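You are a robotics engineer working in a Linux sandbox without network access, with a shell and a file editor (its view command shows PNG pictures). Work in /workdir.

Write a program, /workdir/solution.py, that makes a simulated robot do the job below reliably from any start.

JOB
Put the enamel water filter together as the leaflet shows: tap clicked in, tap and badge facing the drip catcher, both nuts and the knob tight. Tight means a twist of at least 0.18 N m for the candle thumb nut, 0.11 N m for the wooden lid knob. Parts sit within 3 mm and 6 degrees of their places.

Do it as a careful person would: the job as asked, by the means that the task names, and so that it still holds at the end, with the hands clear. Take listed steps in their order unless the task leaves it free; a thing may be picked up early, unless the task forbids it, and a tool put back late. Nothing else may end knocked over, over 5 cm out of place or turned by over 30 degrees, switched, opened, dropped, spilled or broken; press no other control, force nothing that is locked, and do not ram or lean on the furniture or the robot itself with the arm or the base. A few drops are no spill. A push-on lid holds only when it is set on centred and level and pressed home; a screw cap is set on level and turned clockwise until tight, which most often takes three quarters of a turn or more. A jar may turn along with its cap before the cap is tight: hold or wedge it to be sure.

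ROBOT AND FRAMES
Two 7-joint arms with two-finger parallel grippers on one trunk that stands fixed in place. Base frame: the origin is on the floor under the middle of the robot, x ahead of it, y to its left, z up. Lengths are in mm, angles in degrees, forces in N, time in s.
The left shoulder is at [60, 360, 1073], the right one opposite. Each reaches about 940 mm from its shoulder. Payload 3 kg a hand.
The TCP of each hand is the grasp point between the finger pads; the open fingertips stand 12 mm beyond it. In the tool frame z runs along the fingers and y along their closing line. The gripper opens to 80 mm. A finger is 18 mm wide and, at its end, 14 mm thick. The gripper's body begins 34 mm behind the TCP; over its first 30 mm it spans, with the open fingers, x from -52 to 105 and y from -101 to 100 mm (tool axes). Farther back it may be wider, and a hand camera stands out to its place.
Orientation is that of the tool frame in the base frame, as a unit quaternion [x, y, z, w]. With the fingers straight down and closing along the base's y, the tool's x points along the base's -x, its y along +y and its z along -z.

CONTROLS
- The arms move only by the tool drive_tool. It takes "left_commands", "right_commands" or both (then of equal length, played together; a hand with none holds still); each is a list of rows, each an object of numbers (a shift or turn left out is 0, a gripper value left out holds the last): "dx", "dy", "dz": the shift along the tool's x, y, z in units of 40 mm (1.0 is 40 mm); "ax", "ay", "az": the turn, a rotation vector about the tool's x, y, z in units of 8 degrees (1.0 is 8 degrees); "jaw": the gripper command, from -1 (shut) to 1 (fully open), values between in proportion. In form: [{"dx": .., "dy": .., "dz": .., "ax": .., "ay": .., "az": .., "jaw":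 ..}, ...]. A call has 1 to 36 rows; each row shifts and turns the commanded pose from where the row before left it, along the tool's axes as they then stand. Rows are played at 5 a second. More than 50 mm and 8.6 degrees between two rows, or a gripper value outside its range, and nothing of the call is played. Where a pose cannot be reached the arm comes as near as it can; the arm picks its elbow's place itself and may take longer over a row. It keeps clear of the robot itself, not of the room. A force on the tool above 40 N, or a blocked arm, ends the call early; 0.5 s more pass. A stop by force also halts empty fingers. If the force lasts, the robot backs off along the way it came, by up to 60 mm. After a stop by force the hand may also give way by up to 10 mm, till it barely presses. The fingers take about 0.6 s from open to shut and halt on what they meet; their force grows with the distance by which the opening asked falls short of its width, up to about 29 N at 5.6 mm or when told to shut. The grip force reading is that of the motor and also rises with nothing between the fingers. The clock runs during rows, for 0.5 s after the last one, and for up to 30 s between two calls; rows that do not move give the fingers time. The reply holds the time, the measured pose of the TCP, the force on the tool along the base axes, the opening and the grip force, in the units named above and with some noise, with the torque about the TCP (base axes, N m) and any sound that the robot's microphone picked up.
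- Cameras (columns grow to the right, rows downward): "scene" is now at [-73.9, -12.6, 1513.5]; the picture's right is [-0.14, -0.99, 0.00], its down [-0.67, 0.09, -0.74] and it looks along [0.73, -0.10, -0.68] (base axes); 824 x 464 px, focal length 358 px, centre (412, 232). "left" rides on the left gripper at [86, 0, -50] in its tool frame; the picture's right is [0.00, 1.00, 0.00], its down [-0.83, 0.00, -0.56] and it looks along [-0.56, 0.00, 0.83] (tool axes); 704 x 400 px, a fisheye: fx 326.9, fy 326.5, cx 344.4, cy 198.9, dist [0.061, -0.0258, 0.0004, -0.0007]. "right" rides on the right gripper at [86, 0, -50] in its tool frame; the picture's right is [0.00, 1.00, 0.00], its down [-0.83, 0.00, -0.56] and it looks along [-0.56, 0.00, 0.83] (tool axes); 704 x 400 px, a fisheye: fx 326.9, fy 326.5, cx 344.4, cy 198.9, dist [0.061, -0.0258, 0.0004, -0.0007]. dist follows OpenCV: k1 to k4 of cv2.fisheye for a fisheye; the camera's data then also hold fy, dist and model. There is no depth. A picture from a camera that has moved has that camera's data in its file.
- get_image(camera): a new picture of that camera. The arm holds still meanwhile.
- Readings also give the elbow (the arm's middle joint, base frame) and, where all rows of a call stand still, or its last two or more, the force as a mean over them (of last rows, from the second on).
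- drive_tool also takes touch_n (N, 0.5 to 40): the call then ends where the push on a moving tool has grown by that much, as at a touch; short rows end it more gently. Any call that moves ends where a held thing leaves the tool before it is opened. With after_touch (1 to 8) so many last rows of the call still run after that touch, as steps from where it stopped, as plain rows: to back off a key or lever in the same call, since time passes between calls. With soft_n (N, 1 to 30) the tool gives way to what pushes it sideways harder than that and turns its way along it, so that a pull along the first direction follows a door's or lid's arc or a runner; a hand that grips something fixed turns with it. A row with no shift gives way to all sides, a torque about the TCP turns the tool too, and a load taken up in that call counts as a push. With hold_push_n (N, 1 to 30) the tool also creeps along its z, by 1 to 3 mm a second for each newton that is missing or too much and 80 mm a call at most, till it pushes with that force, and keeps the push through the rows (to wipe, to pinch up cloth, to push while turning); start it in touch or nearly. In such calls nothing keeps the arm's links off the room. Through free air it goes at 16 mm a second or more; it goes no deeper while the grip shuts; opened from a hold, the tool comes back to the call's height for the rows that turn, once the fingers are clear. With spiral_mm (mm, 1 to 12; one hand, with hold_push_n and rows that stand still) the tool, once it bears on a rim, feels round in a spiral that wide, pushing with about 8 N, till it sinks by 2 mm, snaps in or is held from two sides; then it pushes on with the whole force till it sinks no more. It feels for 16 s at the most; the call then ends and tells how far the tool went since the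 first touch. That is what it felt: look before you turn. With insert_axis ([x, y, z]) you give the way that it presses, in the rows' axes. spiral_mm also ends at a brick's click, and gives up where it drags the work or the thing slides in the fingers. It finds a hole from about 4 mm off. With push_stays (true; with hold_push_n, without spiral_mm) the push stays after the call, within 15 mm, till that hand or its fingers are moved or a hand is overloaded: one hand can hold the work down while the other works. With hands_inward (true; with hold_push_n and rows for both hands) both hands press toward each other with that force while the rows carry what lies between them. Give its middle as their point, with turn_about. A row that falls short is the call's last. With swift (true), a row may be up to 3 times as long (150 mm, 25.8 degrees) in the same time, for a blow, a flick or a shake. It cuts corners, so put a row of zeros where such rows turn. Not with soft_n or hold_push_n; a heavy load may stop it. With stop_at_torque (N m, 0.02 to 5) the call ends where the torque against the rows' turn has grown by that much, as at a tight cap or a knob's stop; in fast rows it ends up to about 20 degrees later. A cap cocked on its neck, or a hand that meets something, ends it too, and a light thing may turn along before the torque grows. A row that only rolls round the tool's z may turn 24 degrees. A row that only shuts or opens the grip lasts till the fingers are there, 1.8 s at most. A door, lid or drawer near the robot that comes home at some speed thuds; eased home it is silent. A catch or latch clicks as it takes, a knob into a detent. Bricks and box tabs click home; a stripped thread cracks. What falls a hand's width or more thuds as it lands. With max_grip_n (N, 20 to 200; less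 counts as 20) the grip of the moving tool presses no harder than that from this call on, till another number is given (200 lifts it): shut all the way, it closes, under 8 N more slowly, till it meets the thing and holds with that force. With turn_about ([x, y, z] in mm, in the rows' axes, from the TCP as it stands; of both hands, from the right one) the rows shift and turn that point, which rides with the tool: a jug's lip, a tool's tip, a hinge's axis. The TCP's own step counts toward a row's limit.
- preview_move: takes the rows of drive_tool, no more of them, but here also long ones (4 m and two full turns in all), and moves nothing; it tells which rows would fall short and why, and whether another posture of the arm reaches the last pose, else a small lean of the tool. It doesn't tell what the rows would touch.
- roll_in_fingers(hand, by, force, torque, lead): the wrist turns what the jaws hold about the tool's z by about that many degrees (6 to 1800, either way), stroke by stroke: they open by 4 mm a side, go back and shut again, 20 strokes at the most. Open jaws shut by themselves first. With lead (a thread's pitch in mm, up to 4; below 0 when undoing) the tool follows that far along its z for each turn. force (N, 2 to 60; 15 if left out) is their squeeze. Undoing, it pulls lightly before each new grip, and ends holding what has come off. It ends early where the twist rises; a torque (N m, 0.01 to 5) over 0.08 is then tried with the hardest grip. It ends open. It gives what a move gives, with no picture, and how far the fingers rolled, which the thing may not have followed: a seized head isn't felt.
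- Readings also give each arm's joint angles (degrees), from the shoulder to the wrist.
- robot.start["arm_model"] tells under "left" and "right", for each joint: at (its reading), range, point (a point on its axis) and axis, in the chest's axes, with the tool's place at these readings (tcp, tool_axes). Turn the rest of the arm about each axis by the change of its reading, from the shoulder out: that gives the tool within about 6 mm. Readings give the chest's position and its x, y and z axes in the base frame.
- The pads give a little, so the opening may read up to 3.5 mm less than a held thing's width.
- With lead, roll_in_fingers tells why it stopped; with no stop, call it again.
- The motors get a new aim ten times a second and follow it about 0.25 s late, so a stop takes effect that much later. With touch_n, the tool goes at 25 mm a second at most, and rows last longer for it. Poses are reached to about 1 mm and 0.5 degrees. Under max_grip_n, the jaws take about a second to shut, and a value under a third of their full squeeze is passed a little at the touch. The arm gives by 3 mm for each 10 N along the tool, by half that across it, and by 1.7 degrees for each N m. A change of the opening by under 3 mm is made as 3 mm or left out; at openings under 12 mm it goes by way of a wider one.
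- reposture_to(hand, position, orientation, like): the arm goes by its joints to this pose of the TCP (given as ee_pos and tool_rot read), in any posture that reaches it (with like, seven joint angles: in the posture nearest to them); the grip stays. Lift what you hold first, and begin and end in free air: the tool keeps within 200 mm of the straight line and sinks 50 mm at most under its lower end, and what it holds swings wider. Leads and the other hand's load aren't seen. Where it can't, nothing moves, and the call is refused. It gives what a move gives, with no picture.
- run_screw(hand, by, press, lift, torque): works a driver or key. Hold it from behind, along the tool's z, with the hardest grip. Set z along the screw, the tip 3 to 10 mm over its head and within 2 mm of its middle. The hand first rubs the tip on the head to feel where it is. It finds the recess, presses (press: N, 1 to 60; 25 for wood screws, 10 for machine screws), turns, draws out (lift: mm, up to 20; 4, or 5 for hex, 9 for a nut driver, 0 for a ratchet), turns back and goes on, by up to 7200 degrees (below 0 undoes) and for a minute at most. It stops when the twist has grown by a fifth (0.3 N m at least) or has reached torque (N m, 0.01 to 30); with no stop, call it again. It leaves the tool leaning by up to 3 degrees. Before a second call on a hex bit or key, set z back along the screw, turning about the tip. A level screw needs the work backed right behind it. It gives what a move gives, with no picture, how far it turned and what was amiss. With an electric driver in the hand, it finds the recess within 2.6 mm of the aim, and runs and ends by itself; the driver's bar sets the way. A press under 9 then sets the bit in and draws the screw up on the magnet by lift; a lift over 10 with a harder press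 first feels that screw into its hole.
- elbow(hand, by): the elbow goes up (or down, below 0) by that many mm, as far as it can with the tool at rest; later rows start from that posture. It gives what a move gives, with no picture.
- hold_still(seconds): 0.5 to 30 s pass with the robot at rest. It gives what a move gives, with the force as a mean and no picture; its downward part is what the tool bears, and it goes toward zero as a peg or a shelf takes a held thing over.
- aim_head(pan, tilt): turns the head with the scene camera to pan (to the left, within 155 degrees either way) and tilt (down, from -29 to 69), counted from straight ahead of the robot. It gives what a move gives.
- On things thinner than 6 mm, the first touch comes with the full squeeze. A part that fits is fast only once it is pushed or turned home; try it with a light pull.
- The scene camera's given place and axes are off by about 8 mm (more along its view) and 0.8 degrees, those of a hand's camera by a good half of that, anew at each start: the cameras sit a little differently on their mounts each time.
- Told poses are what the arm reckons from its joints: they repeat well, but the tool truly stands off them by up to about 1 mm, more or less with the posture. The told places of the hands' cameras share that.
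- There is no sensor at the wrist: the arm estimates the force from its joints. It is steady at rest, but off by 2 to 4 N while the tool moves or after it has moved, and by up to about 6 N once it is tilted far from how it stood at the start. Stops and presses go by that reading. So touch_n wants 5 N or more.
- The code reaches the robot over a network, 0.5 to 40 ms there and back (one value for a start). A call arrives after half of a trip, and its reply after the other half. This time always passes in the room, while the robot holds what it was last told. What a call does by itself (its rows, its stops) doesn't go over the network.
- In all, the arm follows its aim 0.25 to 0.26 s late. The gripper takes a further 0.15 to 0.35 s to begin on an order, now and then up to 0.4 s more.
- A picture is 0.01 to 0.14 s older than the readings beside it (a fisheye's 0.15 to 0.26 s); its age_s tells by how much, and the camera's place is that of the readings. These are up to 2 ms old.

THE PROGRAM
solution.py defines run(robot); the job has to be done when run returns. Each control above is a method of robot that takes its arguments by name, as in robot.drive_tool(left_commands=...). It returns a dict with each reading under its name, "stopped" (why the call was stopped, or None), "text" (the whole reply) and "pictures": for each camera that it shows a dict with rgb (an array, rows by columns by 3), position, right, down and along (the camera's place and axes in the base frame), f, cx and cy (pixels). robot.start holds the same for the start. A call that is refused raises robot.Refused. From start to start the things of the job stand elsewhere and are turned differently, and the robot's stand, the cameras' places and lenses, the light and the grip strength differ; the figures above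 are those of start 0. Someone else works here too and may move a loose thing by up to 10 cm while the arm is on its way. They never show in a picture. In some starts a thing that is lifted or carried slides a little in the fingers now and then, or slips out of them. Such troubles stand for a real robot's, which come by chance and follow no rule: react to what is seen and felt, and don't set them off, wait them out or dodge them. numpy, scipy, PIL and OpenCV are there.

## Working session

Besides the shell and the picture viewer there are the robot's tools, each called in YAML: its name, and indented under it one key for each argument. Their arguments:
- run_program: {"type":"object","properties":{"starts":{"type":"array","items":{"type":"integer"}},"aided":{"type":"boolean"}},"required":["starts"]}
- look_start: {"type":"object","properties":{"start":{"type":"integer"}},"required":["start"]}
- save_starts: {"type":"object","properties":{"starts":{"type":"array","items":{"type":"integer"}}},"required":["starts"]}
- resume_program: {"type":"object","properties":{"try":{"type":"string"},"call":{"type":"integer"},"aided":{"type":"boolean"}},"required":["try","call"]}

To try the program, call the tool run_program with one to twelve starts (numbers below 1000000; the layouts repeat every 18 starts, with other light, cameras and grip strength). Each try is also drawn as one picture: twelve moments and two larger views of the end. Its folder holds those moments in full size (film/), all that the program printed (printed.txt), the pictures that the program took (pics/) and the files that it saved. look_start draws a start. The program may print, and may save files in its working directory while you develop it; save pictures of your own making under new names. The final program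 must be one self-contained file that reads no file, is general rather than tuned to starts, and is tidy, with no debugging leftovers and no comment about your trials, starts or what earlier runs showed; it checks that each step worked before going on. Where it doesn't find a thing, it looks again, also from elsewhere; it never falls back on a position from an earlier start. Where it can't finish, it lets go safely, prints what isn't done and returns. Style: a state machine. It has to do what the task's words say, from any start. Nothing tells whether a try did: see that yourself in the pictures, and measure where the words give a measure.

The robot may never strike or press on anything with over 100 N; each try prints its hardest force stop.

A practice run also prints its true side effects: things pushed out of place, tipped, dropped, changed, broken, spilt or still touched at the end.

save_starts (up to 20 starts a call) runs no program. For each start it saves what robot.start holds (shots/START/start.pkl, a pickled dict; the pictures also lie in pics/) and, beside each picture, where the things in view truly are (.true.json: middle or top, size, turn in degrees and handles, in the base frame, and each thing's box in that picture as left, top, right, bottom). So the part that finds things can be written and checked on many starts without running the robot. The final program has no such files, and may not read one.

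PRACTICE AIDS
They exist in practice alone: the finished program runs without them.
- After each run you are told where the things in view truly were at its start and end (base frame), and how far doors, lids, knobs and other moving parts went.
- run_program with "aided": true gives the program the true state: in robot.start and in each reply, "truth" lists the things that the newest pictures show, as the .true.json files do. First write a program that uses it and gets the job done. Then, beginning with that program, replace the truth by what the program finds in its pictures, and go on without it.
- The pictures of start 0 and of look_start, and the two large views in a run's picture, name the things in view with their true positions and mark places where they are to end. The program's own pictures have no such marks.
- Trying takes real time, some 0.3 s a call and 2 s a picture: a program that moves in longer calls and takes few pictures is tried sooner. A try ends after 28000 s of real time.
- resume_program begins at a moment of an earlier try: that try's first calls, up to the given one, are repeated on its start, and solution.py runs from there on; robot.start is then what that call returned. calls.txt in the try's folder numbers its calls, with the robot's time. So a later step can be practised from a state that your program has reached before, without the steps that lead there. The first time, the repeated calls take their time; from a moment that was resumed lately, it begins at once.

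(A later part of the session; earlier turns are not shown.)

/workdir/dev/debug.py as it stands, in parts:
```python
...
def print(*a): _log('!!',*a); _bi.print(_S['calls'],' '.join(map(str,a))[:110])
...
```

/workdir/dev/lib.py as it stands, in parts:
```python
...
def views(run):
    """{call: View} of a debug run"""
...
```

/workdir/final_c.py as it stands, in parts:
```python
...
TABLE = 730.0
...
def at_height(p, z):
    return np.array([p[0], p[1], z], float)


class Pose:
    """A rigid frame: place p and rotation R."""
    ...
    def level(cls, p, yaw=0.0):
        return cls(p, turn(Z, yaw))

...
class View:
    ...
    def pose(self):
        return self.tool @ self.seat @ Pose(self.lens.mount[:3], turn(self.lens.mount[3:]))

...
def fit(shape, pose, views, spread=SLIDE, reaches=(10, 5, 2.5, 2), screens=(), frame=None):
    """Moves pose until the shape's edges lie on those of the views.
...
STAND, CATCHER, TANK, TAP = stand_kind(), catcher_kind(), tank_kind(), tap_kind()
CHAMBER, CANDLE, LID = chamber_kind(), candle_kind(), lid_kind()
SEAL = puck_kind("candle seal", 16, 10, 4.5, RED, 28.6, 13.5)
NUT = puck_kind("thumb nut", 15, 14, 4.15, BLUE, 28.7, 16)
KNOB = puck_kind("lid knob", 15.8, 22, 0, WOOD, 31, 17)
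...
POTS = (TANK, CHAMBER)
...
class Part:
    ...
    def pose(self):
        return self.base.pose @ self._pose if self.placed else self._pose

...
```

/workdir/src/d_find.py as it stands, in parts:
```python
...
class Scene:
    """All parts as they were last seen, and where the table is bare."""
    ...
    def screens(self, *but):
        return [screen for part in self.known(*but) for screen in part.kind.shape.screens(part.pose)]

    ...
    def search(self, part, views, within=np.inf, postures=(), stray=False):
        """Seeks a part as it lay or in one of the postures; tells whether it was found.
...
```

```bash
cd /workdir && cat src/h_job.py
```

```text
# ---------------------------------------------------------------- the job

# A thread ends at top in its base's frame and takes its part travel mm above the part's place.
# The fingers hold the part at grip over its foot. It counts as tight after two twists (N m) above firm
# or one above sure; both lie above the twist that is asked for by more than the reading's noise.
Thread = collections.namedtuple("Thread", "top travel grip firm sure")
THREADS = {NUT: Thread(84.0, 7.4, 18.5, 0.22, 0.29), KNOB: Thread(51.0, 3.7, 19.0, 0.17, 0.23)}
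PITCH, LONG_STROKE, SHORT_STROKE, LAST_STROKE = 1.25, 280.0, 13.0, 9.0
# A tap that slides in the fingers sinks (mm) and lets its stem droop (degrees) in about this proportion.
SAG = np.array([0, 0, -2.2, 0, 3.5, 0])
# The drip catcher, tipped about its near edge.
TIPPED = Pose([-25, 0, 0], turn(Y, -8)) @ Pose([25, 0, 0])


class Job(Worker):
    """The state machine: each state does a piece of its step, checks it and gives the next state."""

    def __init__(self, robot):
        super().__init__(robot)
        self.troubles = (Setback, robot.Refused)
        self.target, self.tight, self.turned = None, set(), collections.Counter()

    def run(self):
        state, visits, setbacks = self.take_stock, collections.Counter(), collections.Counter()
        while state:
            name = state.__name__
            visits[name] += 1
            try:
                state = state()
            except self.troubles as trouble:
                print(f"{name}: {trouble}")
                setbacks[name] += 1
                state = self.recover
            if setbacks[name] > 5 or visits[name] > 30:
                state = self.give_up()

    def take_stock(self):
        """Finds the loose parts. One that is hidden now but was seen before is sought from close by in its turn."""
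        for shift in ([0, 0, 0], [-40, -70, 30], [30, 60, -20]):
            if not self.scene.take_stock(self.survey(shift)):
                break
        unseen = [part.kind.name for part in self.scene.parts if not part.pose]
        if unseen:
            raise Setback("cannot find the " + ", ".join(unseen))
        if self.scene.tank.placed:
            self.measure_filter()
        return self.stand_up

    def stand_up(self):
        """Takes a fallen part with the hand leaning along it and rolls it a quarter turn toward upright.

        One that is awkward to take is first laid down where that can be done.
        """
        part = next((each for each in self.scene.parts if each.kind in RIGHTED), None)
        if not part:
            return self.place_stand
        stand, (kind, degrees) = self.scene.stand.pose, RIGHTED[part.kind]
        before, after = X * part.kind.height / 2, X * kind.height / 2
        rolled = Pose(before, turn(Y, -degrees)) @ Pose(after)
        frame = Pose(-after, turn(Y, 90)) @ Pose(-before)

        def choose(start=None):
            goals = [(cost, pose @ rolled) for cost, pose in self.planner.spots(part, stand, self.arms)]
            return self.planner.transfer(part, goals, TABLE + 70, start=start)

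        if part.kind.round:
            part.pose = min(spins(part.pose), key=lambda pose: (choose(pose) or [np.inf])[0])
        plan = self.fetch(part, choose)
        if plan:
            plan.arm.hold = plan.arm.first_hold = plan.arm.hold @ frame
            part.kind, part.source = kind, plan.goal @ frame
            self.put_on_table(plan.arm, part.source)
        elif not self.relay(part, stand, choose):
            raise Setback(f"no hand can take the fallen {kind.name}")
        return self.stand_up

    def place_stand(self):
        """Draws the stand, by the inside of its frame, to where both hands reach over it."""
        stand, catcher = self.scene.stand, self.scene.catcher
        there = self.target and stand.pose.distance_to(self.target) < 12
        if not catcher.on_table or (there and self.planner.can_take(catcher)):
            return self.place_catcher
        target = self.target = self.planner.stand_target()
        if stand.pose.distance_to(target) < 6:
            return self.place_catcher
        blocking = self.planner.in_way(target)
        if blocking:
            if not any(self.relay(part, target) for part in blocking if part.kind not in (TAP, REST)):
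                self.planner.immovable.update(blocking)
                raise Setback("there is no room for the stand")
            return self.place_stand
        plan = self.planner.transfer(stand, [(0, target)], TABLE + HOVER)
        if not plan:
            raise Setback("no hand reaches the stand")
        if self.reach_for(stand, plan):
            arm = plan.arm
            arm.jaws(80)
            if not 60 < arm.opening < 74:
                raise Setback("the fingers are not in the stand's frame")
            drawn = arm.move(target @ plan.grip, speed=SLOW)
            stand.pose = Pose.level(at_height((arm.pose @ plan.grip.inverse()).p, TABLE), target.yaw)
            arm.jaws(STAND.gape)
            arm.way_out = arm.aim.shifted(Z * 90)
            if not drawn:
                raise Setback("the stand has caught on something")
            self.back_off(arm)
            self.locate(stand, arm)
        return self.place_stand

    def confirm(self, part, view, within=3.0):
        """Checks in a picture that a part sits in its place; if not, it counts as loose again."""
        scene = self.scene
        if part.base is scene.stand:
            scene.follow(scene.stand, [view])
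        found = scene.sight_on_base(part, [view])
        if not found.good:
            part.set(part.pose, False)
            raise Setback(f"the {part.kind.name} does not show in its place")
        off = found.pose.p - part.goal.p
        sits = bool(flat(off) < within and abs(off[2]) < 3.5 and found.pose.tilt < ASKEW)
        part.set(Pose.level(found.pose.p - Z * off[2], found.pose.yaw) if sits else found.pose, sits)
        return sits

    def put(self, arm, part, place, near):
        """Aligns the load from near mm above its place and lowers it there."""
        for nudge in (0 * Z, *heading(np.array([180, 0, 270, 90, 45, 225, 135, 315])) * 1.6):
            target = self.align(arm, part.base, place, near).shifted(nudge)
            arm.settle(target.shifted(Z * near))
            if self.lower(arm, target, 5 if place.p[2] < part.place.p[2] + 7.5 else 0) < 3.5:
                return
            self.go(arm, target.shifted(Z * near), speed=CREEP)
        raise Setback(f"the {part.kind.name} does not go down into its place")

    def set_on(self, part, places, hover, near, grips=None):
        """Carries a part over its base, sets it down in one of the places and lets go of it.

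        The check that follows also tells about a part that has left the fingers early.
        """
        arm, place = self.bring(part, places, hover, grips)
        with contextlib.suppress(Slip):
            self.put(arm, part, place, near - place.p[2])
        self.let_go(arm, part, part.goal @ Pose.level(0 * Z, place.yaw), True)
        arm.way_out = arm.aim.shifted(Z * max(hover - place.p[2], 45))
        self.back_off(arm)

    def place_catcher(self):
        """Sets the catcher into the frame, near edge first, which keeps the hand off the seat.

        One that lies askew on the stand goes back to the table, with the hand slanted if need be.
        """
        catcher, stand = self.scene.catcher, self.scene.stand
        if catcher.placed:
            return self.place_tank
        if catcher.on_table:
            self.set_on(catcher, [(0, catcher.place @ TIPPED @ Pose.level(0 * Z, yaw)) for yaw in (0, 180)], 50, 34)
        if self.confirm(catcher, self.view_filter(stand, 130, 70), 4.5):
            return self.place_tank
        for slant in (0, 9, -9, 17, -17):
            grips = [Pose(grip.p, turn(Y, slant) @ grip.R) for grip in CATCHER.grips]
            if self.relay(catcher, stand.pose, grips=grips):
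                return self.place_catcher
        raise Setback("no hand can take the drip catcher off the stand")

    def facing(self, pot):
        """By how many degrees the pot's mark is turned away from the catcher."""
        return wrap(pot.pose.yaw - self.scene.stand.pose.yaw)

    def place_pot(self, pot, wanted, within):
        """Sets a pot on its base or turns it there; tells whether it already sat as wanted."""
        if pot.placed and abs(self.facing(pot) - wanted) < 2.5:
            return True
        base = pot.base
        aim = self.scene.stand.pose.yaw + wanted - base.pose.yaw
        places = [(0 if miss == 0 else 8 + abs(miss) / 30, pot.place @ Pose.level(0 * Z, aim + miss))
                  for miss in (0, 30, -30, 60, -60, 90, -90, 135, -135, 180)]
        hover = base.kind.height + 14
        sighted = [grip for grip in pot.kind.grips if grip(CAMERA_ON_TOOL)[2] > POT_HEIGHT]
        self.set_on(pot, places, hover, hover - 3, sighted)
        views = [self.view_filter(pot, yaw=yaw * self.busy.sign) for yaw in (-25, 15)]
        if self.confirm(pot, views[-1], within) and not self.scene.find_yaw(pot, views):
            print(f"the mark of the {pot.kind.name} is not on the near side")
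        return False

    def place_tank(self):
        if self.scene.tap.placed or self.place_pot(self.scene.tank, 1.0, 2.5):
            return self.fit_tap
        return self.place_tank

    def hold_tank(self, helper, arm, pose):
        """Takes the tank by its far rim, clear of the other arm at that pose."""
        tank, theirs = self.scene.tank, arm.body(pose, arm.opening)

        def apart(grip):
            ours = helper.body(tank.pose @ grip, TANK.gape)
            gaps = np.linalg.norm(ours[:, None, :3] - theirs[:, :3], axis=-1) - ours[:, 3:] - theirs[:, 3]
            return gaps.min() > 25

        grips = [grip for grip in TANK.grips if 10 < helper.sign * azimuth(grip.p) < 50 and apart(grip)]
        plan = self.planner.transfer(tank, [(0, tank.pose)], tank.pose.p[2], grips, [helper])
        if not plan or not self.reach_for(tank, plan):
            raise Setback("the second hand cannot hold the tank")
        helper.jaws(0)
        if not helper.grips(TANK):
            raise Setback("the fingers did not close on the tank")

    def aim_tap(self, arm):
        """Looks at the socket past the held tap; gives the tool's pose with the tap in it."""
        scene = self.scene
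        tank, screens = scene.tank.pose, scene.screens(scene.tank)
        for shift in ([-5, 50, 45], [-5, -50, 45], [-20, 30, 20]):
            self.go(arm, arm.way_out, arm.way_out.shifted(np.multiply(shift, [1, arm.sign, 1])), speed=SLOW)
            view = self.look(arm)
            socket = max((fit(TANK.mark, tank.shifted(Y * y), [view], (0.5, 2, 2, 0, 0, 0), (10, 5, 3, 2), screens)
                          for y in (0, -5, 5)), key=lambda found: found.merit)
            if socket.hits >= 15 and socket.support > 0.45:
                return socket.pose @ scene.tap.place @ arm.hold.inverse()
        raise Setback("the tap's socket is not where it was seen last")

    def push_home(self, arm, target, along):
        """Pushes in small steps till the tap snaps in, then eases off; tells whether it has.

        A touch far short of the target is one on the socket's face, and is not pushed on.
        """
        arm.settle(target.shifted(-along * 22))
        arm.rest()
        free, arm.sounds = arm.force @ along, ""
        arm.move(target.shifted(along * 4), speed=FEEL, touch_n=8)
        for _ in range(20):
            force = free - arm.force @ along
            if "snap" in arm.sounds or force > (26 if (target.p - arm.pose.p) @ along < 9 else 10):
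                break
            arm.move(arm.aim.shifted(along * 1.2), speed=FEEL)
        for _ in range(20):
            if free - arm.force @ along < 5:
                break
            arm.move(arm.aim.shifted(-along * 1.0), speed=FEEL)
        return "snap" in arm.sounds

    def fit_tap(self):
        scene = self.scene
        tap, tank = scene.tap, scene.tank
        if tap.placed:
            return self.place_chamber
        arm, _ = self.bring(tap, [(0, tap.place.shifted(-X * 36))], 0)
        helper, along = self.other(arm), tank.pose.R[:, 0]
        self.hold_tank(helper, arm, tap.goal @ arm.hold.inverse())
        for sag, aside in ((0, 0), (1, 0), (2, 0), (3, 0), (-0.7, 0), (0, 3), (0, -3)):
            arm.hold = arm.first_hold.nudged(sag * SAG, arm.first_hold @ Pose(TAP.grips[0].p))
            target = self.aim_tap(arm).shifted(Y * aside)
            self.go(arm, target.shifted(-along * 36), speed=SLOW)
            if self.push_home(arm, target, along):
                break
        else:
            raise Setback("the tap does not click in")
        self.let_go(arm, tap, tap.goal, True)
        arm.way_out = arm.aim @ Pose(-Z * 70)
        self.back_off(arm)
        helper.jaws(TANK.gape)
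        self.back_off(helper)
        if "pop" in arm.sounds:
            raise Setback("the tap has come out again")
        view = self.view_filter(tank, arm=arm)
        self.confirm(tank, view, 4)
        if view.share(WOOD, tap.pose([[x, 0, 44] for x in range(-14, 5)])) > 0.5:
            tap.set(Pose.level(at_height(tap.pose.p, TABLE)), False)
            raise Setback("the tap does not show in its socket")
        return self.place_tank

    def place_chamber(self):
        if self.scene.seals[0].placed or self.place_pot(self.scene.chamber, 1.5, 3.5):
            return self.place_seals
        return self.place_chamber

    def thread_on(self, part, heights):
        """Lets a part down a rod of the chamber to one of these heights; gives a view of the result."""
        places = [((z - heights[0]) / 4, pose) for z in heights for pose in spins(Pose(at_height(part.place.p, z)))]
        self.set_on(part, places, POT_HEIGHT + 12, ROD_TOP + 7)
        return self.view_filter(part.base, 20, 60)

    def place_seals(self):
        for seal in pair_off(self.scene.seals):
            if not seal.placed:
                view = self.thread_on(seal, (83, 91))
                if view.share(RED, seal.pose(10 * heading(np.arange(0, 360, 10)) + Z * SEAL.height)) < 0.45:
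                    seal.set(seal.pose, False)
                    raise Setback("the candle seal is not round its rod")
        return self.place_candles

    def place_candles(self):
        for candle in pair_off(self.scene.candles):
            if not candle.placed and not self.confirm(candle, self.thread_on(candle, (24, 32)), 4):
                raise Setback("the filter candle is not down on its seal")
        return self.fit_nuts

    def engage(self, arm, part, place):
        """Brings a nut or knob down to where its thread takes."""
        near = THREADS[part.kind].top + 7 - place.p[2]
        for _ in range(3):
            target = self.align(arm, part.base, place, near)
            arm.settle(target.shifted(Z * near))
            self.lower(arm, target, 3)
            for search in ({}, {"spiral_mm": 2}, {"spiral_mm": 4}):
                arm.press([{}] * 5, 8, **search)
                self.check_hold(arm, self.look(arm))
                above = part.pose.p[2] - part.base.pose(place.p)[2]
                if above < -4.5 and part.kind is NUT:
                    part.kind = UPTURNED_NUT
                    raise Setback("the thumb nut slides over the thread, as one does that is upside down")
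                if above < 3:
                    return
            self.go(arm, target.shifted(Z * near), speed=CREEP)
        raise Setback(f"the {part.kind.name} does not find its thread")

    def stroke(self, arm, part, degrees, push):
        """Turns a part clockwise, pushing down so that what lies below does not turn along.

        Gives the twist that it held against at the end, which is what goes when the fingers open.
        """
        kind, thread = part.kind, THREADS[part.kind]
        rise = max(thread.travel - PITCH * self.turned[part] / 360, 0)
        point = at_height(part.pose.p, part.goal.p[2] + rise + thread.grip)
        roll = arm.roll(arm.pose)
        if roll - degrees < -LONG_STROKE / 2:
            roll = max(degrees - LONG_STROKE / 2, 100)
        grip = hand(point, arm.mid_yaw(point) + roll)
        self.go(arm, grip)
        arm.settle(grip)
        arm.jaws(0)
        if not arm.grips(kind):
            part.set(part.pose, self.turned[part] > 0)
            raise Setback(f"the fingers did not close on the {kind.name}")
        count = int(max(degrees / 20, 4))
        rows = [{}] * 4 + [{"az": degrees / count / 8}] * count + [{}] * 4
        arm.press(rows, push, **({"stop_at_torque": 0.4} if degrees > SHORT_STROKE else {}))
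        self.turned[part] += roll - arm.roll(arm.pose)
        held = arm.torque[2]
        arm.jaws(kind.width + 10)
        twist = held - arm.torque[2]
        arm.move(arm.pose)
        return twist

    def screw_down(self, arm, part):
        """Runs a part down its thread in long strokes, then tightens it in short ones.

        The twist comes and goes as the fingers slip over the ribs, so every high reading counts.
        Once the part bears, the push eases, which leaves the fingers more friction for the twist.
        """
        thread = THREADS[part.kind]
        run = (thread.travel - 0.3) / PITCH * 360
        for _ in range(12):
            free = run - self.turned[part]
            if free < 2 * SHORT_STROKE or self.stroke(arm, part, min(free, LONG_STROKE), 6) > thread.firm:
                break
        twist = bearing = proof = 0
        for _ in range(70):
            degrees = LAST_STROKE if twist > 0.12 else SHORT_STROKE
            twist = self.stroke(arm, part, degrees, float(np.clip(17 - bearing, 6, 13)))
            bearing += twist > 0.12 or bearing > 1
            proof += int(twist > thread.firm) + int(twist > thread.sure)
            if proof >= 2:
                return
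        raise Setback(f"the {part.kind.name} does not get tight")

    def screw_on(self, part, hover):
        """Carries a nut or knob over its thread, at hover mm above its base's origin, and screws it tight."""
        kind, arm = part.kind, self.busy
        if part.placed:
            arm = min(self.arms, key=lambda each: each.strain(hand(part.pose.p, each.mid_yaw(part.pose.p))))
            arm.jaws(kind.width + 10)
            self.travel(arm, hand(part.pose.p + Z * 55, arm.mid_yaw(part.pose.p)))
            self.locate(part.base, arm)
            arm.way_out = arm.aim
        else:
            places = [(0, pose) for pose in spins(part.place.shifted(Z * THREADS[kind].travel))]
            arm, place = self.bring(part, places, hover, [grip for grip in kind.grips if grip.R[2, 2] < -0.999])
            with contextlib.suppress(Slip):
                self.engage(arm, part, place)
            self.let_go(arm, part, Pose(at_height(part.pose.p, part.goal.p[2])), True)
            arm.move(arm.pose)
        self.screw_down(arm, part)
        arm.way_out = arm.aim.shifted(Z * 45)
        self.back_off(arm)
        self.tight.add(part)

    def fit_nuts(self):
        for nut in pair_off(self.scene.nuts):
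            if nut not in self.tight:
                self.measure_filter()
                self.screw_on(nut, CANDLE.height + 34)
        return self.square_up

    def turn_back(self, pot, handle):
        """Turns a pot in its seat, by its own rim or by the tap, till it is centred and faces the catcher."""
        off, axis = at_height(self.scene.tank.goal.p - pot.pose.p, 0), Pose(pot.pose.p)
        step = np.r_[off, -self.facing(pot) * Z]
        plan = self.planner.transfer(handle, [(0, handle.pose.nudged(step, axis))], handle.pose.p[2] + HOVER)
        if not plan:
            raise Setback(f"no hand can turn the {pot.kind.name}")
        if self.reach_for(handle, plan):
            arm = plan.arm
            arm.jaws(0)
            if arm.grips(handle.kind):
                way = [arm.aim.nudged(share * step, axis) for share in (0, 0.25, 0.5, 0.75, 1)]
                self.go(arm, *[pose.shifted(Z * 1.5 * (handle is pot)) for pose in way], way[-1], speed=CREEP)
                arm.settle(way[-1])
                pot.pose = pot.pose.nudged(step, axis)
            arm.jaws(handle.kind.gape)
            arm.way_out = arm.aim.shifted(Z * HOVER)
            self.back_off(arm)

    def square_up(self):
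        """Checks by the tap and the badge that no pot has turned along, and turns back one that has."""
        scene = self.scene
        tank, chamber = scene.tank, scene.chamber
        for tries_left in (4, 3, 2, 1, 0):
            if not self.measure_filter():
                raise Setback("the tap and the badge do not show")
            askew = abs(self.facing(chamber)) > 2.5 or (flat(chamber.pose.p - tank.goal.p) > 2.2 and tries_left > 2)
            if tries_left and abs(self.facing(tank)) > 3.2:
                self.turn_back(tank, scene.tap)
            elif tries_left and askew and not scene.lid.placed:
                self.turn_back(chamber, chamber)
            else:
                return self.finish if scene.knob in self.tight else self.place_lid

    def place_lid(self):
        lid = self.scene.lid
        if lid.placed:
            return self.fit_knob
        self.set_on(lid, [(0, pose) for pose in spins(lid.place)], POT_HEIGHT + 14, POT_HEIGHT + 11)
        self.confirm(lid, self.view_filter(lid, 60, 35), 3.5)
        return self.place_lid

    def fit_knob(self):
        self.screw_on(self.scene.knob, LID.height + 10)
        return self.square_up

    def finish(self):
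        for arm in self.arms:
            self.park(arm)
        askew = [pot.kind.name for pot in (self.scene.tank, self.scene.chamber) if abs(self.facing(pot)) > 6]
        print(f"Not done: the {askew[0]} is askew." if askew else "The water filter is put together.")

    def clear_hands(self):
        """Gets both hands out of the work and puts down what they hold."""
        for arm in sorted(self.arms, key=lambda arm: not arm.load):
            if arm.way_out:
                if not arm.load:
                    arm.jaws(STAND.gape if arm.opening > 60 else arm.opening + 20)
                arm.aim = arm.pose
                self.back_off(arm)
        for arm in self.arms:
            if arm.load:
                self.discard(arm)

    def recover(self):
        self.clear_hands()
        return self.take_stock

    def give_up(self):
        with contextlib.suppress(*self.troubles):
            self.clear_hands()
        for arm in self.arms:
            with contextlib.suppress(*self.troubles):
                if arm.load:
                    self.leave(arm)
                self.park(arm)
        screwed = (NUT, KNOB)
        left = [part.kind.name for part in self.scene.parts
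                if part.base and not (part in self.tight if part.kind in screwed else part.placed)]
        print("Not done: " + ", ".join(left))


def run(robot):
    Job(robot).run()
```

```bash
cd /workdir && cat dev/lib.py dev/t114.py dev/x21.py dev/debug.py mk.sh res.sh an.sh
```

```text
import glob,json,os,sys,pickle
for f in sorted(glob.glob('/workdir/src/[a-f]_*.py')): exec(compile(open(f).read(),f,'exec'))
from PIL import Image
CAMR=np.array([[0,1,0],[-0.8274,0,-0.5616],[-0.5616,0,0.8274]]).T
def loadview(p,lens,opening=80,tool=None):
    c=json.load(open(p.replace('.png','.json'))); c['rgb']=np.array(Image.open(p).convert('RGB'))
    if tool is None:
        u,_,vt=np.linalg.svd(np.array([c[k] for k in ("right","down","along")])); R=(u@vt).T@CAMR.T; tool=Pose(c['position']-R@[86,0,-50],R)
    v=View(c,lens,tool,opening); v.name=p
    return v
def draw(v,items,sc=3,crop=True,pad=25,screens=()):
    im=cv2.resize(v.rgb.astype(np.uint8),None,fx=sc,fy=sc,interpolation=cv2.INTER_CUBIC); allp=[]
    for shape,pose in items:
        pts,_,_=shape.contour(pose.inverse()(v.pose.p)); pts=pose(pts); pts=pts[v.sees(pts,screens)]
        if not len(pts): continue
        px=v.project(pts); allp.append(px)
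        for p in px: cv2.circle(im,tuple(np.round(((p+.5)*sc-.5)*16).astype(int)),18,(255,255,0),-1,cv2.LINE_AA,4)
    if crop and allp:
        a=np.vstack(allp); lo=np.maximum(a.min(0)-pad,0).astype(int)*sc; hi=(a.max(0)+pad).astype(int)*sc
        im=im[lo[1]:hi[1],lo[0]:hi[0]]
    return im[::-1,::-1]
def sheet(ims,out='/workdir/pics/o.png',W=2000):
    x=y=h=0;pos=[]
    for c in ims:
        if x+c.shape[1]>W and x: x=0;y+=h+4;h=0
        pos.append((x,y));x+=c.shape[1]+4;h=max(h,c.shape[0])
    S=np.zeros((y+h,max(p[0]+c.shape[1] for p,c in zip(pos,ims)),3),np.uint8)
    for p,c in zip(pos,ims):S[p[1]:p[1]+c.shape[0],p[0]:p[0]+c.shape[1]]=c
    Image.fromarray(S).save(out)
np.set_printoptions(suppress=True,precision=2,linewidth=170)
def views(run):
    """{call: View} of a debug run"""
    d=glob.glob('/workdir/runs/%s*'%run)[0]; out={}; M=[]
    with open(d+'/views.pkl','rb') as f:
        while True:
            try: M.append(pickle.load(f))
            except EOFError: break
    P=[p for p in sorted(glob.glob(d+'/pics/*.png'),key=lambda p:int(os.path.basename(p).split('_')[0])) if '/000_' not in p and 'scene' not in p]
    assert len(P)==len(M),(len(P),len(M))
    class L(dict):
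        def __missing__(s,c):
            k=[m['call'] for m in M].index(c); m=M[k]; lens=Lens(); lens.mount,lens.gains=m['mount'],m['gains']
            v=loadview(P[k],lens,m['opening'],Pose(m['p'],m['R'])); v.side=m['side']; v.truth=m['truth']; s[c]=v; return v
    out=L(); out.calls=[m['call'] for m in M]; return out
def tpose(v,name,kind,k=0):
    t=[t for t in v.truth if t['name'].startswith(name)][k]
    return Pose.level(np.array(t['centre'])-Z*(42 if kind is TAP else kind.height/2),t['yaw']+90)
from lib import *
import time
def strays(kind, views, around, taken, seed=0, N=6000):
    rng=np.random.default_rng(seed)
    cells=np.stack(np.meshgrid(*[np.arange(-110,110,2.)]*2),-1).reshape(-1,2)
    patches=[(colour,weight,np.c_[rng.choice(cells[region(*cells.T)],30),np.full(30,z-kind.patches[0][1])]) for colour,z,weight,region in kind.patches]
    h=kind.patches[0][1]
    swarm=rng.uniform([-130,-130,TABLE+h-around[2]-15,-45,-45,0],[130,130,200+TABLE+h-around[2],45,45,0],(N,6))+np.r_[around,0,0,0]
    far={c:[ndimage.distance_transform_edt(v.masks[c]<0.5).astype(np.float32) for v in views] for c,_,_ in patches}
    for blur in np.geomspace(16,2,10):
        R=Rotation.from_rotvec(swarm[:,3:],degrees=True).as_matrix()
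        score=np.zeros(len(swarm))
        for colour,weight,points in patches:
            P=swarm[:,None,:3]+points@R.transpose(0,2,1)
            for v,f in zip(views,far[colour]):
                score+=weight*np.exp(-v.sample(f,v.project(P))/(blur if weight>0 else 1)).mean(1)
        for t in taken: score[np.linalg.norm(swarm[:,:3]-t,axis=1)<60]=-9
        best=swarm[np.argsort(-score)[:N//40]]
        swarm=np.vstack([best,np.repeat(best,12,0)+rng.normal(size=(12*len(best),6))*blur*[.8,.8,.8,.5,.5,0]])
    return [Pose(b[:3],turn(b[3:]))@Pose(-Z*h) for b in best[:1]],score.max()
if __name__=='__main__':
  for run,lo,hi,name,around in (('090_start7005',222,251,'enamel tank',[720,15,730]),('090_start7006',192,220,'enamel tank',[765,31,730]),('087',31,60,'enamel top',[861,-241,730]),('090_start7003',339,369,'enamel top',[680,-260,730])):
    V=views(run); vs=[V[c] for c in V.calls if lo<=c<=hi]
    T={t['name']:t for v in vs for t in v.truth}; me=[t for n,t in T.items() if n.startswith(name)][0]
    taken=[np.array(t['centre'])+Z*58 for n,t in T.items() if n in('enamel tank','enamel top chamber') and t is not me]
    for seed in range(4):
        t0=time.time(); (p,),s=strays(TANK,vs,np.array(around,float),taken,seed); t1=time.time()-t0
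        f=fit(TANK.shape,p,vs,(10,10,10,10,10,0),(10,5,3,2))
        print(run,len(vs),'%.1fs'%t1,'score %.2f'%s,p(Z*60)-me['centre'],'%.0f/%d'%(p.tilt,me['tilt']),'fit',f.hits,f.expected,f.pose(Z*60)-me['centre'],'%.1f'%f.pose.tilt)
def experiment(job):
    rng=np.random.default_rng(int(abs(job.arms[0].pose.p[0]*7+job.arms[1].pose.p[1]*13)*10)); sc=job.scene
    P={CATCHER:.6,TANK:.45,CHAMBER:.45,SEAL:.4,CANDLE:.4,NUT:.4,LID:.8,KNOB:.9}
    todo={p for p in sc.parts if rng.random()<P.get(p.kind,0)}; cut=[None]
    go,play=job.go,Arm.play
    def go_(arm,*targets,**k):
        p=arm.load
        if p in todo and k.get('speed')==CARRY and p.kind in P:
            poses=sum([arm.between(a,b,CARRY/5,6)+[b] for a,b in zip([arm.aim,*targets],targets)],[])
            ok=[i for i in range(len(poses)-4) if p.kind.radius>50 or flat((poses[i+3]@arm.hold).p-sc.stand.pose(SEAT))>(125 if sc.chamber.placed else 0)]
            if ok:
                i=int(rng.choice(ok)); cut[0]=i; todo.discard(p); _log('DROP',p.kind.name,'at',(poses[i+2]@arm.hold).p.round(),'%d/%d'%(i,len(poses)))
        return go(arm,*targets,**k)
    def play_(arm,rows,**k):
        if cut[0] is not None:
            i,cut[0]=min(cut[0],len(rows)-1),None; rows=[dict(r) for r in rows]+[{} for _ in range(max(i+9-len(rows),0))]
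            rows[i]['jaw']=(arm.load.kind.width+9)/40-1; rows[i+5]['jaw']=-1
        return play(arm,rows,**k)
    job.go,Arm.play=go_,play_
    def screw_down(arm,part):
        run=(THREADS[part.kind].travel-0.3)/PITCH*360
        for _ in range(12):
            free=run-job.turned[part]
            if free<26 or job.stroke(arm,part,min(free,LONG_STROKE),6)>0.2 or part.kind is KNOB: break
    job.screw_down=screw_down
    ts=sc.take_stock
    def take_stock(views):
        r=ts(views)
        T=job.arms[0].robot.get_image(camera='scene')['truth']
        odd=[(t['name'][-8:],np.round(t['centre']).astype(int).tolist(),t['tilt']) for t in T if t['tilt'] and 'tap' not in t['name']]
        if odd: _log('   tilted',odd)
        return r
    sc.take_stock=take_stock
    job.run()


# ======== debugging aids (development only)
import time as _time
np.set_printoptions(suppress=True, precision=1, linewidth=200)
_NAMES={STAND:'oak filter stand',CATCHER:'drip catcher',TANK:'enamel tank',CHAMBER:'enamel top',TAP:'push-in tap',CANDLE:'filter candle',FALLEN_CANDLE:'filter candle',LID:'enamel lid',SEAL:'candle seal',NUT:'candle thumb nut',FALLEN_NUT:'candle thumb nut',UPTURNED_NUT:'candle thumb nut',FALLEN_KNOB:'wooden lid knob',UPTURNED_KNOB:'wooden lid knob',KNOB:'wooden lid knob'}
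_S={'truth':[],'calls':0,'t':0,'pic':0}
class _Robot:
    def __init__(s,r): s.r=r; s.start=r.start; s.Refused=r.Refused
    def __getattr__(s,n):
        def f(**k):
            _S['calls']+=1
            rep=getattr(s.r,n)(**k)
            if 'time' in rep: _S['t']=rep['time']
            if n=='get_image': _S['truth']=rep.get('truth',[]); _S['pic']=_S['calls']
            for l in rep['text'].splitlines():
                if l.startswith('heard'): _log('   ',l)
            if rep.get('stopped') and 'as much as was asked' not in rep['stopped'] and 'torque' not in rep['stopped']: _log('    STOP',rep['stopped'][:110])
            return rep
        return f
import builtins as _bi
def _log(*a):
    with open('log.txt','a') as f: _bi.print('%4d %4.0f'%(_S['calls'],_S['t']),*a,file=f)
def print(*a): _log('!!',*a); _bi.print(_S['calls'],' '.join(map(str,a))[:110])
def _true(kind,pose):
    c=[t for t in _S['truth'] if t['name'].startswith(_NAMES.get(kind,'??'))]
    if not c: return ''
    mid=pose(Z*(42 if kind is TAP else kind.height/2))
    t=min(c,key=lambda t:np.linalg.norm(mid-t['centre']))
    return 'err %s'%(mid-t['centre'])+('' if kind.round and not kind.mark else ' yaw %.1f'%wrap(pose.yaw-t['yaw']-90))+(' tilt %s'%t['tilt'] if t['tilt'] and kind is not TAP else '')
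def _hand(p): y,l=hand_angles(p); return '%s yaw %.0f lean %.0f'%(p.p.round(),y,np.linalg.norm(l))
def _wrap(cls,name,after=None,before=None):
    f=getattr(cls,name)
    def g(self,*a,**k):
        if before: before(self,*a,**k)
        r=f(self,*a,**k)
        if after: after(r,self,*a,**k)
        return r
    g.__name__=name; setattr(cls,name,g)
_last=[None]
for _n in 'take_stock stand_up place_stand place_catcher place_tank fit_tap place_chamber place_seals place_candles fit_nuts square_up place_lid fit_knob finish recover'.split():
    def _b(self,_n=_n):
        if _last[0]!=_n: _log('==',_n)
        _last[0]=_n
    _wrap(Job,_n,before=_b)
_quiet=[0]
_wrap(Scene,'notice',before=lambda *a:_quiet.__setitem__(0,1),after=lambda *a:_quiet.__setitem__(0,0))
_wrap(Scene,'sight_on_base',before=lambda *a:_quiet.append(_quiet[0]) or _quiet.__setitem__(0,1),after=lambda r,s,part,v:(_quiet.__setitem__(0,_quiet.pop()),_log('    see',part.kind.name,'%d/%d'%(r.hits,r.expected),r.pose.p,'tilt %.1f'%r.pose.tilt,_true(part.kind,r.pose))))
_wrap(Scene,'take_stock',before=lambda *a:_quiet.__setitem__(0,1),after=lambda r,s,v:(_quiet.__setitem__(0,0),_log('  stock missing',[p.kind.name for p in r])))
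_wrap(Scene,'sight',after=lambda r,s,part,views,*a,**k:_quiet[0] or _log('    see',part.kind.name,'%d/%d'%(r.hits,r.expected),r.pose.p,'tilt %.1f'%r.pose.tilt if r.pose.tilt>.05 else '',_true(part.kind,r.pose)))
_wrap(Scene,'search',after=lambda r,s,part,views,*a,**k:(len(views)>1 and not (r and part.source)) or _log('    search',part.kind.name,r,'fallen' if part.kind in RIGHTED else '','stray' if k.get('stray') else '',part.pose.p,'tilt %.1f'%part.pose.tilt,_true(part.kind,part.pose)))
_wrap(Scene,'find_yaw',after=lambda r,s,part,views:_log('    yaw',part.kind.name,r,'%.1f'%part.pose.yaw,_true(part.kind,part.pose)))
_wrap(Scene,'follow_turn',after=lambda r,s,pot,part,sh,views:_log('    turn',pot.kind.name,r,'%.1f'%pot.pose.yaw,(lambda f:'%d/%d'%(f.hits,f.expected))(fit(sh,part.pose,views,(1,1,1.5,0,0,0),(3,2),s.screens(part))),_true(pot.kind,pot.pose)))
_wrap(Job,'aim_tap',after=lambda r,s,arm:_log('   aim',r.p,'socket',(r@arm.hold@s.scene.tap.place.inverse()).p-s.scene.tank.pose.p,_true(TANK,s.scene.tank.pose),_true(TAP,arm.load.pose)))
_wrap(Planner,'transfer',after=lambda r,s,part,*a,**k:k.get('start') or _log('  plan',part.kind.name,*(('%.1f'%r.cost,r.arm.side,_hand(part.pose@r.grip),'->',_hand(r.goal@r.grip)) if r else ('NONE',))))
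_wrap(Planner,'route',after=lambda r,s,arm,t:arm.load and _log('   route',' '.join('%d,%d,%d'%tuple(p.p) for p in [arm.aim]+(r or []))))
_wrap(Planner,'stand_target',after=lambda r,s:_log('  target',r.p,round(r.yaw),[p.kind.name for p in s.in_way(r)]))
_wrap(Worker,'lower',after=lambda r,s,arm,*a:_log('   lowered to %.1f above'%r,arm.pose.p,'F',arm.force,'open',arm.opening))
def _held(r,s,arm,v):
    k=arm.load.kind; g=min(k.grips,key=lambda g:g.distance_to(arm.hold.inverse())+g.angle_to(arm.hold.inverse())); d=arm.hold@g; f=fit(k.held,arm.load.pose,[v],(.01,0,0,0,0,0),(2,),s.scene.screens(arm.load))
    _log('    hold',k.name,r,'%d/%d'%(f.hits,f.expected),d.p,Rotation.from_matrix(d.R).as_rotvec(degrees=True),_true(k,arm.load.pose))
_wrap(Worker,'check_hold',after=_held)
_wrap(Job,'confirm',after=lambda r,s,part,*a:_log('   confirm',part.kind.name,r))
_wrap(Job,'push_home',after=lambda r,s,arm,*a:_log('   pushed',r,arm.pose.p,arm.force))
def _pots():
    return ' '.join('%s %d'%(t['name'][-4:],t['yaw']+90) for t in _S['truth'] if t['centre'][2]>800 and t['name'][:6]=='enamel' or t['centre'][2]>1000)
_wrap(Job,'stroke',after=lambda r,s,arm,part,d,P:(r>.12 and _S['truth'] and arm.look(),_log('   stroke %d P%d -> %d twist %.2f'%(d,P,s.turned[part],r),arm.pose.p[2],_pots() if r>.12 else '')))
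_wrap(Arm,'press',after=lambda r,s,rows,*a,**k:len(rows)==5 and _log('   pressed',k,s.pose.p,s.force))
_wrap(Job,'square_up',after=lambda r,s:_log('   facing %.1f %.1f'%(s.facing(s.scene.tank),s.facing(s.scene.chamber)),_pots()))
import pickle as _pk
def _keep(r,s):
    with open('views.pkl','ab') as f: _pk.dump(dict(call=_S['calls'],side=s.side,p=s.pose.p,R=s.pose.R,opening=s.opening,joints=s.joints,mount=s.lens.mount,gains=s.lens.gains,truth=_S['truth']),f)
_wrap(Arm,'look',after=_keep)
def _restore(job):
    sc=job.scene; used={}; sc.calibrated=True
    for arm in job.arms:
        m,g=_SNAP['lens'][arm.side]; arm.lens.mount,arm.lens.gains=np.array(m),np.array(g,np.float32)
        if arm.side==_SNAP['busy']: job.busy=arm
    def true(p):
        L=[v for n,v in _SNAP['T'].items() if n.startswith(_NAMES[p.kind])][0]; L=sorted(L,key=lambda t:t[0][2])
        k=used[p.kind]=used.get(p.kind,-1)+1; c,y=L[min(k,len(L)-1)]
        return Pose.level(np.array(c)-Z*(42 if p.kind is TAP else p.kind.height/2),y+90)
    names=dict(catcher=sc.catcher,tank=sc.tank,tap=sc.tap,chamber=sc.chamber,s0=sc.seals[0],s1=sc.seals[1],c0=sc.candles[0],c1=sc.candles[1],n0=sc.nuts[0],n1=sc.nuts[1],lid=sc.lid,knob=sc.knob)
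    sc.stand.pose=true(sc.stand); job.target=sc.stand.pose; P=_SNAP['placed']
    if P and P[0].startswith('-'): P=list(names)[:list(names).index(P[0][1:])+1]
    for n,p in names.items():
        if n in P:
            p.set(Pose.level(at_height(true(p).p,p.goal.p[2]),[v for k,v in _SNAP['T'].items() if k.startswith(_NAMES[p.kind])][0][0][1]+90) if n in('tank','chamber','lid') else p.goal,True)
            if p.kind in (NUT,KNOB): job.tight.add(p)
        else: p.pose=true(p); p.pose=Pose(at_height(p.pose.p,TABLE),p.pose.R)
    c,y=_SNAP['T']['tap rest'][0]; sc.rest.pose=Pose.level(at_height(c,TABLE),y+90)@Pose([8,0,0])
    sc.bare=(GRID[...,0]>535)&(GRID[...,1]>-520)
def run(robot):
    r=_Robot(robot)
    if '_SNAP' in globals(): r.start=robot.hold_still(seconds=0.5)
    job=Job(r)
    try:
        if '_SNAP' in globals():
            _restore(job); first=[job.take_stock]; job.take_stock=lambda:(job.__dict__.pop('take_stock'),job.place_stand)[1]
        experiment(job) if 'experiment' in globals() else job.run()
    finally: _log('end; cpu %.0f s'%_time.process_time())
#!/bin/sh
cat src/[a-z]_*.py "$@" > solution.py
#!/bin/sh
# res.sh run call placed [experiment]
cd /workdir; python3 dev/snap.py $1 $2 $3 > /tmp/snap_.py; ./mk.sh dev/debug.py /tmp/snap_.py $4
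#!/bin/bash
# an.sh RUN : events and odd holds of all starts of a run
for d in runs/$1_*; do echo "# $d"; grep -E '!!|STOP|heard' $d/log.txt | grep -v -e snap -e 'put together' | cut -c1-170; python3 - $d <<'P'
import sys,re
out=[];cur=[]
for l in open(sys.argv[1]+'/log.txt'):
    m=re.search(r'hold (.*) (True|False) (\d+)/(\d+) \[(.*?)\] \[(.*?)\](.*)',l)
    if m:
        p=list(map(float,m[5].split())); r=list(map(float,m[6].split()))
        if abs(p[2])>3.5 or max(map(abs,r))>6 or m[2]=='False' or int(m[3])<0.35*int(m[4]): print(l.rstrip()[:150])
    m=re.search(r'err \[(.*?)\]',l)
    if m and ' see ' in l:
        e=list(map(float,m[1].split())); h,x=map(int,re.search(r'(\d+)/(\d+)',l).groups())
        if 2<max(map(abs,e)) and h>0.6*x and h>=12: print(l.rstrip()[:150])
    if 'confirm' in l and 'False' in l or 'pushed False' in l or ' search ' in l: print(l.rstrip()[:150])
    m=re.search(r'stroke (\d+).*twist (\S+)',l)
    if m:
        if float(m[2])>0.12: cur.append(m[2][1:])
    elif cur and ('see' in l or 'plan' in l): out.append(' '.join(cur)); cur=[]
print('   twists:',' | '.join(out))
P
done
```

```bash
cd /workdir/dev && cat > t115.py <<'E'
from lib import *
import time
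NAMES={STAND:'oak filter stand',CATCHER:'drip catcher',TANK:'enamel tank',CHAMBER:'enamel top',TAP:'push-in tap',CANDLE:'filter candle',LID:'enamel lid',SEAL:'candle seal',NUT:'candle thumb nut',KNOB:'wooden lid knob'}
def build(vs):
    T={}
    for v in vs:
        for t in v.truth:
            L=T.setdefault(t['name'],[])
            if not any(np.linalg.norm(np.subtract(t['centre'],u['centre']))<5 for u in L): L.append(t)
    sc=Scene(); used={}
    for p in sc.parts:
        L=[t for n,l in T.items() if n.startswith(NAMES[p.kind]) for t in l]
        k=used[p.kind]=used.get(p.kind,-1)+1
        if k<len(L):
            t=L[k]; p.pose=Pose.level(np.array(t['centre'])-Z*(42 if p.kind is TAP else p.kind.height/2),t['yaw']+90); p.t=t
    return sc
cases=(('090_start7005',251,TANK),('090_start7006',220,TANK),('087',60,CHAMBER),('090_start7003',369,CHAMBER),('081_start4007',247,CATCHER),('081_start4010',148,CATCHER),('081_start4010',208,CATCHER),('082_start4007',281,CATCHER),('082_start4010',234,CATCHER),('090_start7002',145,CATCHER),('090_start7008',77,KNOB),('090_start7009',471,CANDLE))
if __name__=='__main__':
  for run,hi,kind in cases:
    V=views(run); vs=[V[c] for c in [c for c in V.calls if c<=hi][-8:]]
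    sc=build(vs); parts=[p for p in sc.parts if p.kind is kind and p.pose]
    part=max(parts,key=lambda p:p.t['tilt']+p.t['centre'][2]-kind.height/2-730 if p.t['centre'][2]<900 or kind in POTS else -1); t=part.t
    true=part.pose
    for off in ([60,-40,0],[-30,80,0]):
        part.pose=Pose.level(at_height(true.p+off,TABLE),true.yaw+10); part.kind=kind
        t0=time.time(); ok=sc.search(part,vs,postures=part.postures,stray=True); dt=time.time()-t0
        f=fit(part.kind.shape,part.pose,vs,(.01,0,0,0,0,0),(2,),sc.screens(part))
        print(run,kind.name,len(vs),ok,'%.1fs'%dt,'fallen' if part.kind is not kind else '',f.hits,f.expected,part.pose(Z*part.kind.height/2)-t['centre'],'tilt %.0f/%d'%(part.pose.tilt,t['tilt']),'z',t['centre'][2])
E
python3 t115.py
```

```text
090_start7005 tank 8 True 1.9s  403 426 [0.25 1.03 0.32] tilt 0/0 z 864.0
090_start7005 tank 8 True 1.5s  403 426 [0.25 1.03 0.32] tilt 0/0 z 864.0
090_start7006 tank 8 True 1.8s  319 342 [ 0.58  0.37 -0.3 ] tilt 36/35 z 828.0
090_start7006 tank 8 True 1.5s  319 342 [ 0.59  0.37 -0.32] tilt 36/35 z 828.0
087 top chamber 8 True 1.8s  447 499 [0.75 0.46 0.98] tilt 4/4 z 796.0
087 top chamber 8 True 1.5s  447 499 [0.75 0.46 0.99] tilt 4/4 z 796.0
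090_start7003 top chamber 8 True 1.9s  438 454 [ 0.57 -0.46  1.08] tilt 7/6 z 798.0
090_start7003 top chamber 8 True 1.5s  438 454 [ 0.57 -0.46  1.08] tilt 7/6 z 798.0
081_start4007 drip catcher 8 False 1.8s  77 470 [ 60. -40. -21.] tilt 0/0 z 762.0
081_start4007 drip catcher 8 True 1.4s  306 464 [ 0.05 -0.15  0.47] tilt 0/0 z 762.0
081_start4010 drip catcher 8 True 1.7s  298 437 [ 0.44  0.9  -2.94] tilt 4/0 z 762.0
081_start4010 drip catcher 8 True 1.4s  319 433 [ 0.32 -0.12 -0.79] tilt 1/0 z 762.0
081_start4010 drip catcher 8 True 1.9s  320 453 [ 0.03  0.35 -0.14] tilt 0/0 z 762.0
081_start4010 drip catcher 8 True 1.4s  320 453 [ 0.05  0.36 -0.12] tilt 0/0 z 762.0
082_start4007 drip catcher 8 False 1.7s  56 462 [ 60. -40. -21.] tilt 0/0 z 762.0
082_start4007 drip catcher 8 False 1.4s  81 429 [-30.  80. -21.] tilt 0/0 z 762.0
082_start4010 drip catcher 8 True 1.9s  312 454 [-0.26 -0.24 -0.46] tilt 0/0 z 762.0
082_start4010 drip catcher 8 True 1.4s  314 454 [-0.33 -0.16 -0.55] tilt 1/0 z 762.0
090_start7002 drip catcher 8 True 1.8s  381 434 [0.17 0.18 1.83] tilt 9/9 z 761.0
090_start7002 drip catcher 8 True 1.5s  381 434 [0.17 0.18 1.83] tilt 9/9 z 761.0
090_start7008 lid knob 8 True 3.1s  184 235 [-0.17 -0.23  0.04] tilt 21/23 z 746.0
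090_start7008 lid knob 8 False 2.4s  0 240 [-30.  80.  -5.] tilt 0/23 z 746.0
090_start7009 filter candle 8 False 2.8s  5 397 [ 60. -40.   0.] tilt 0/0 z 766.0
090_start7009 filter candle 8 True 2.0s  234 257 [-113.77  229.94   13.75] tilt 0/0 z 766.0
```

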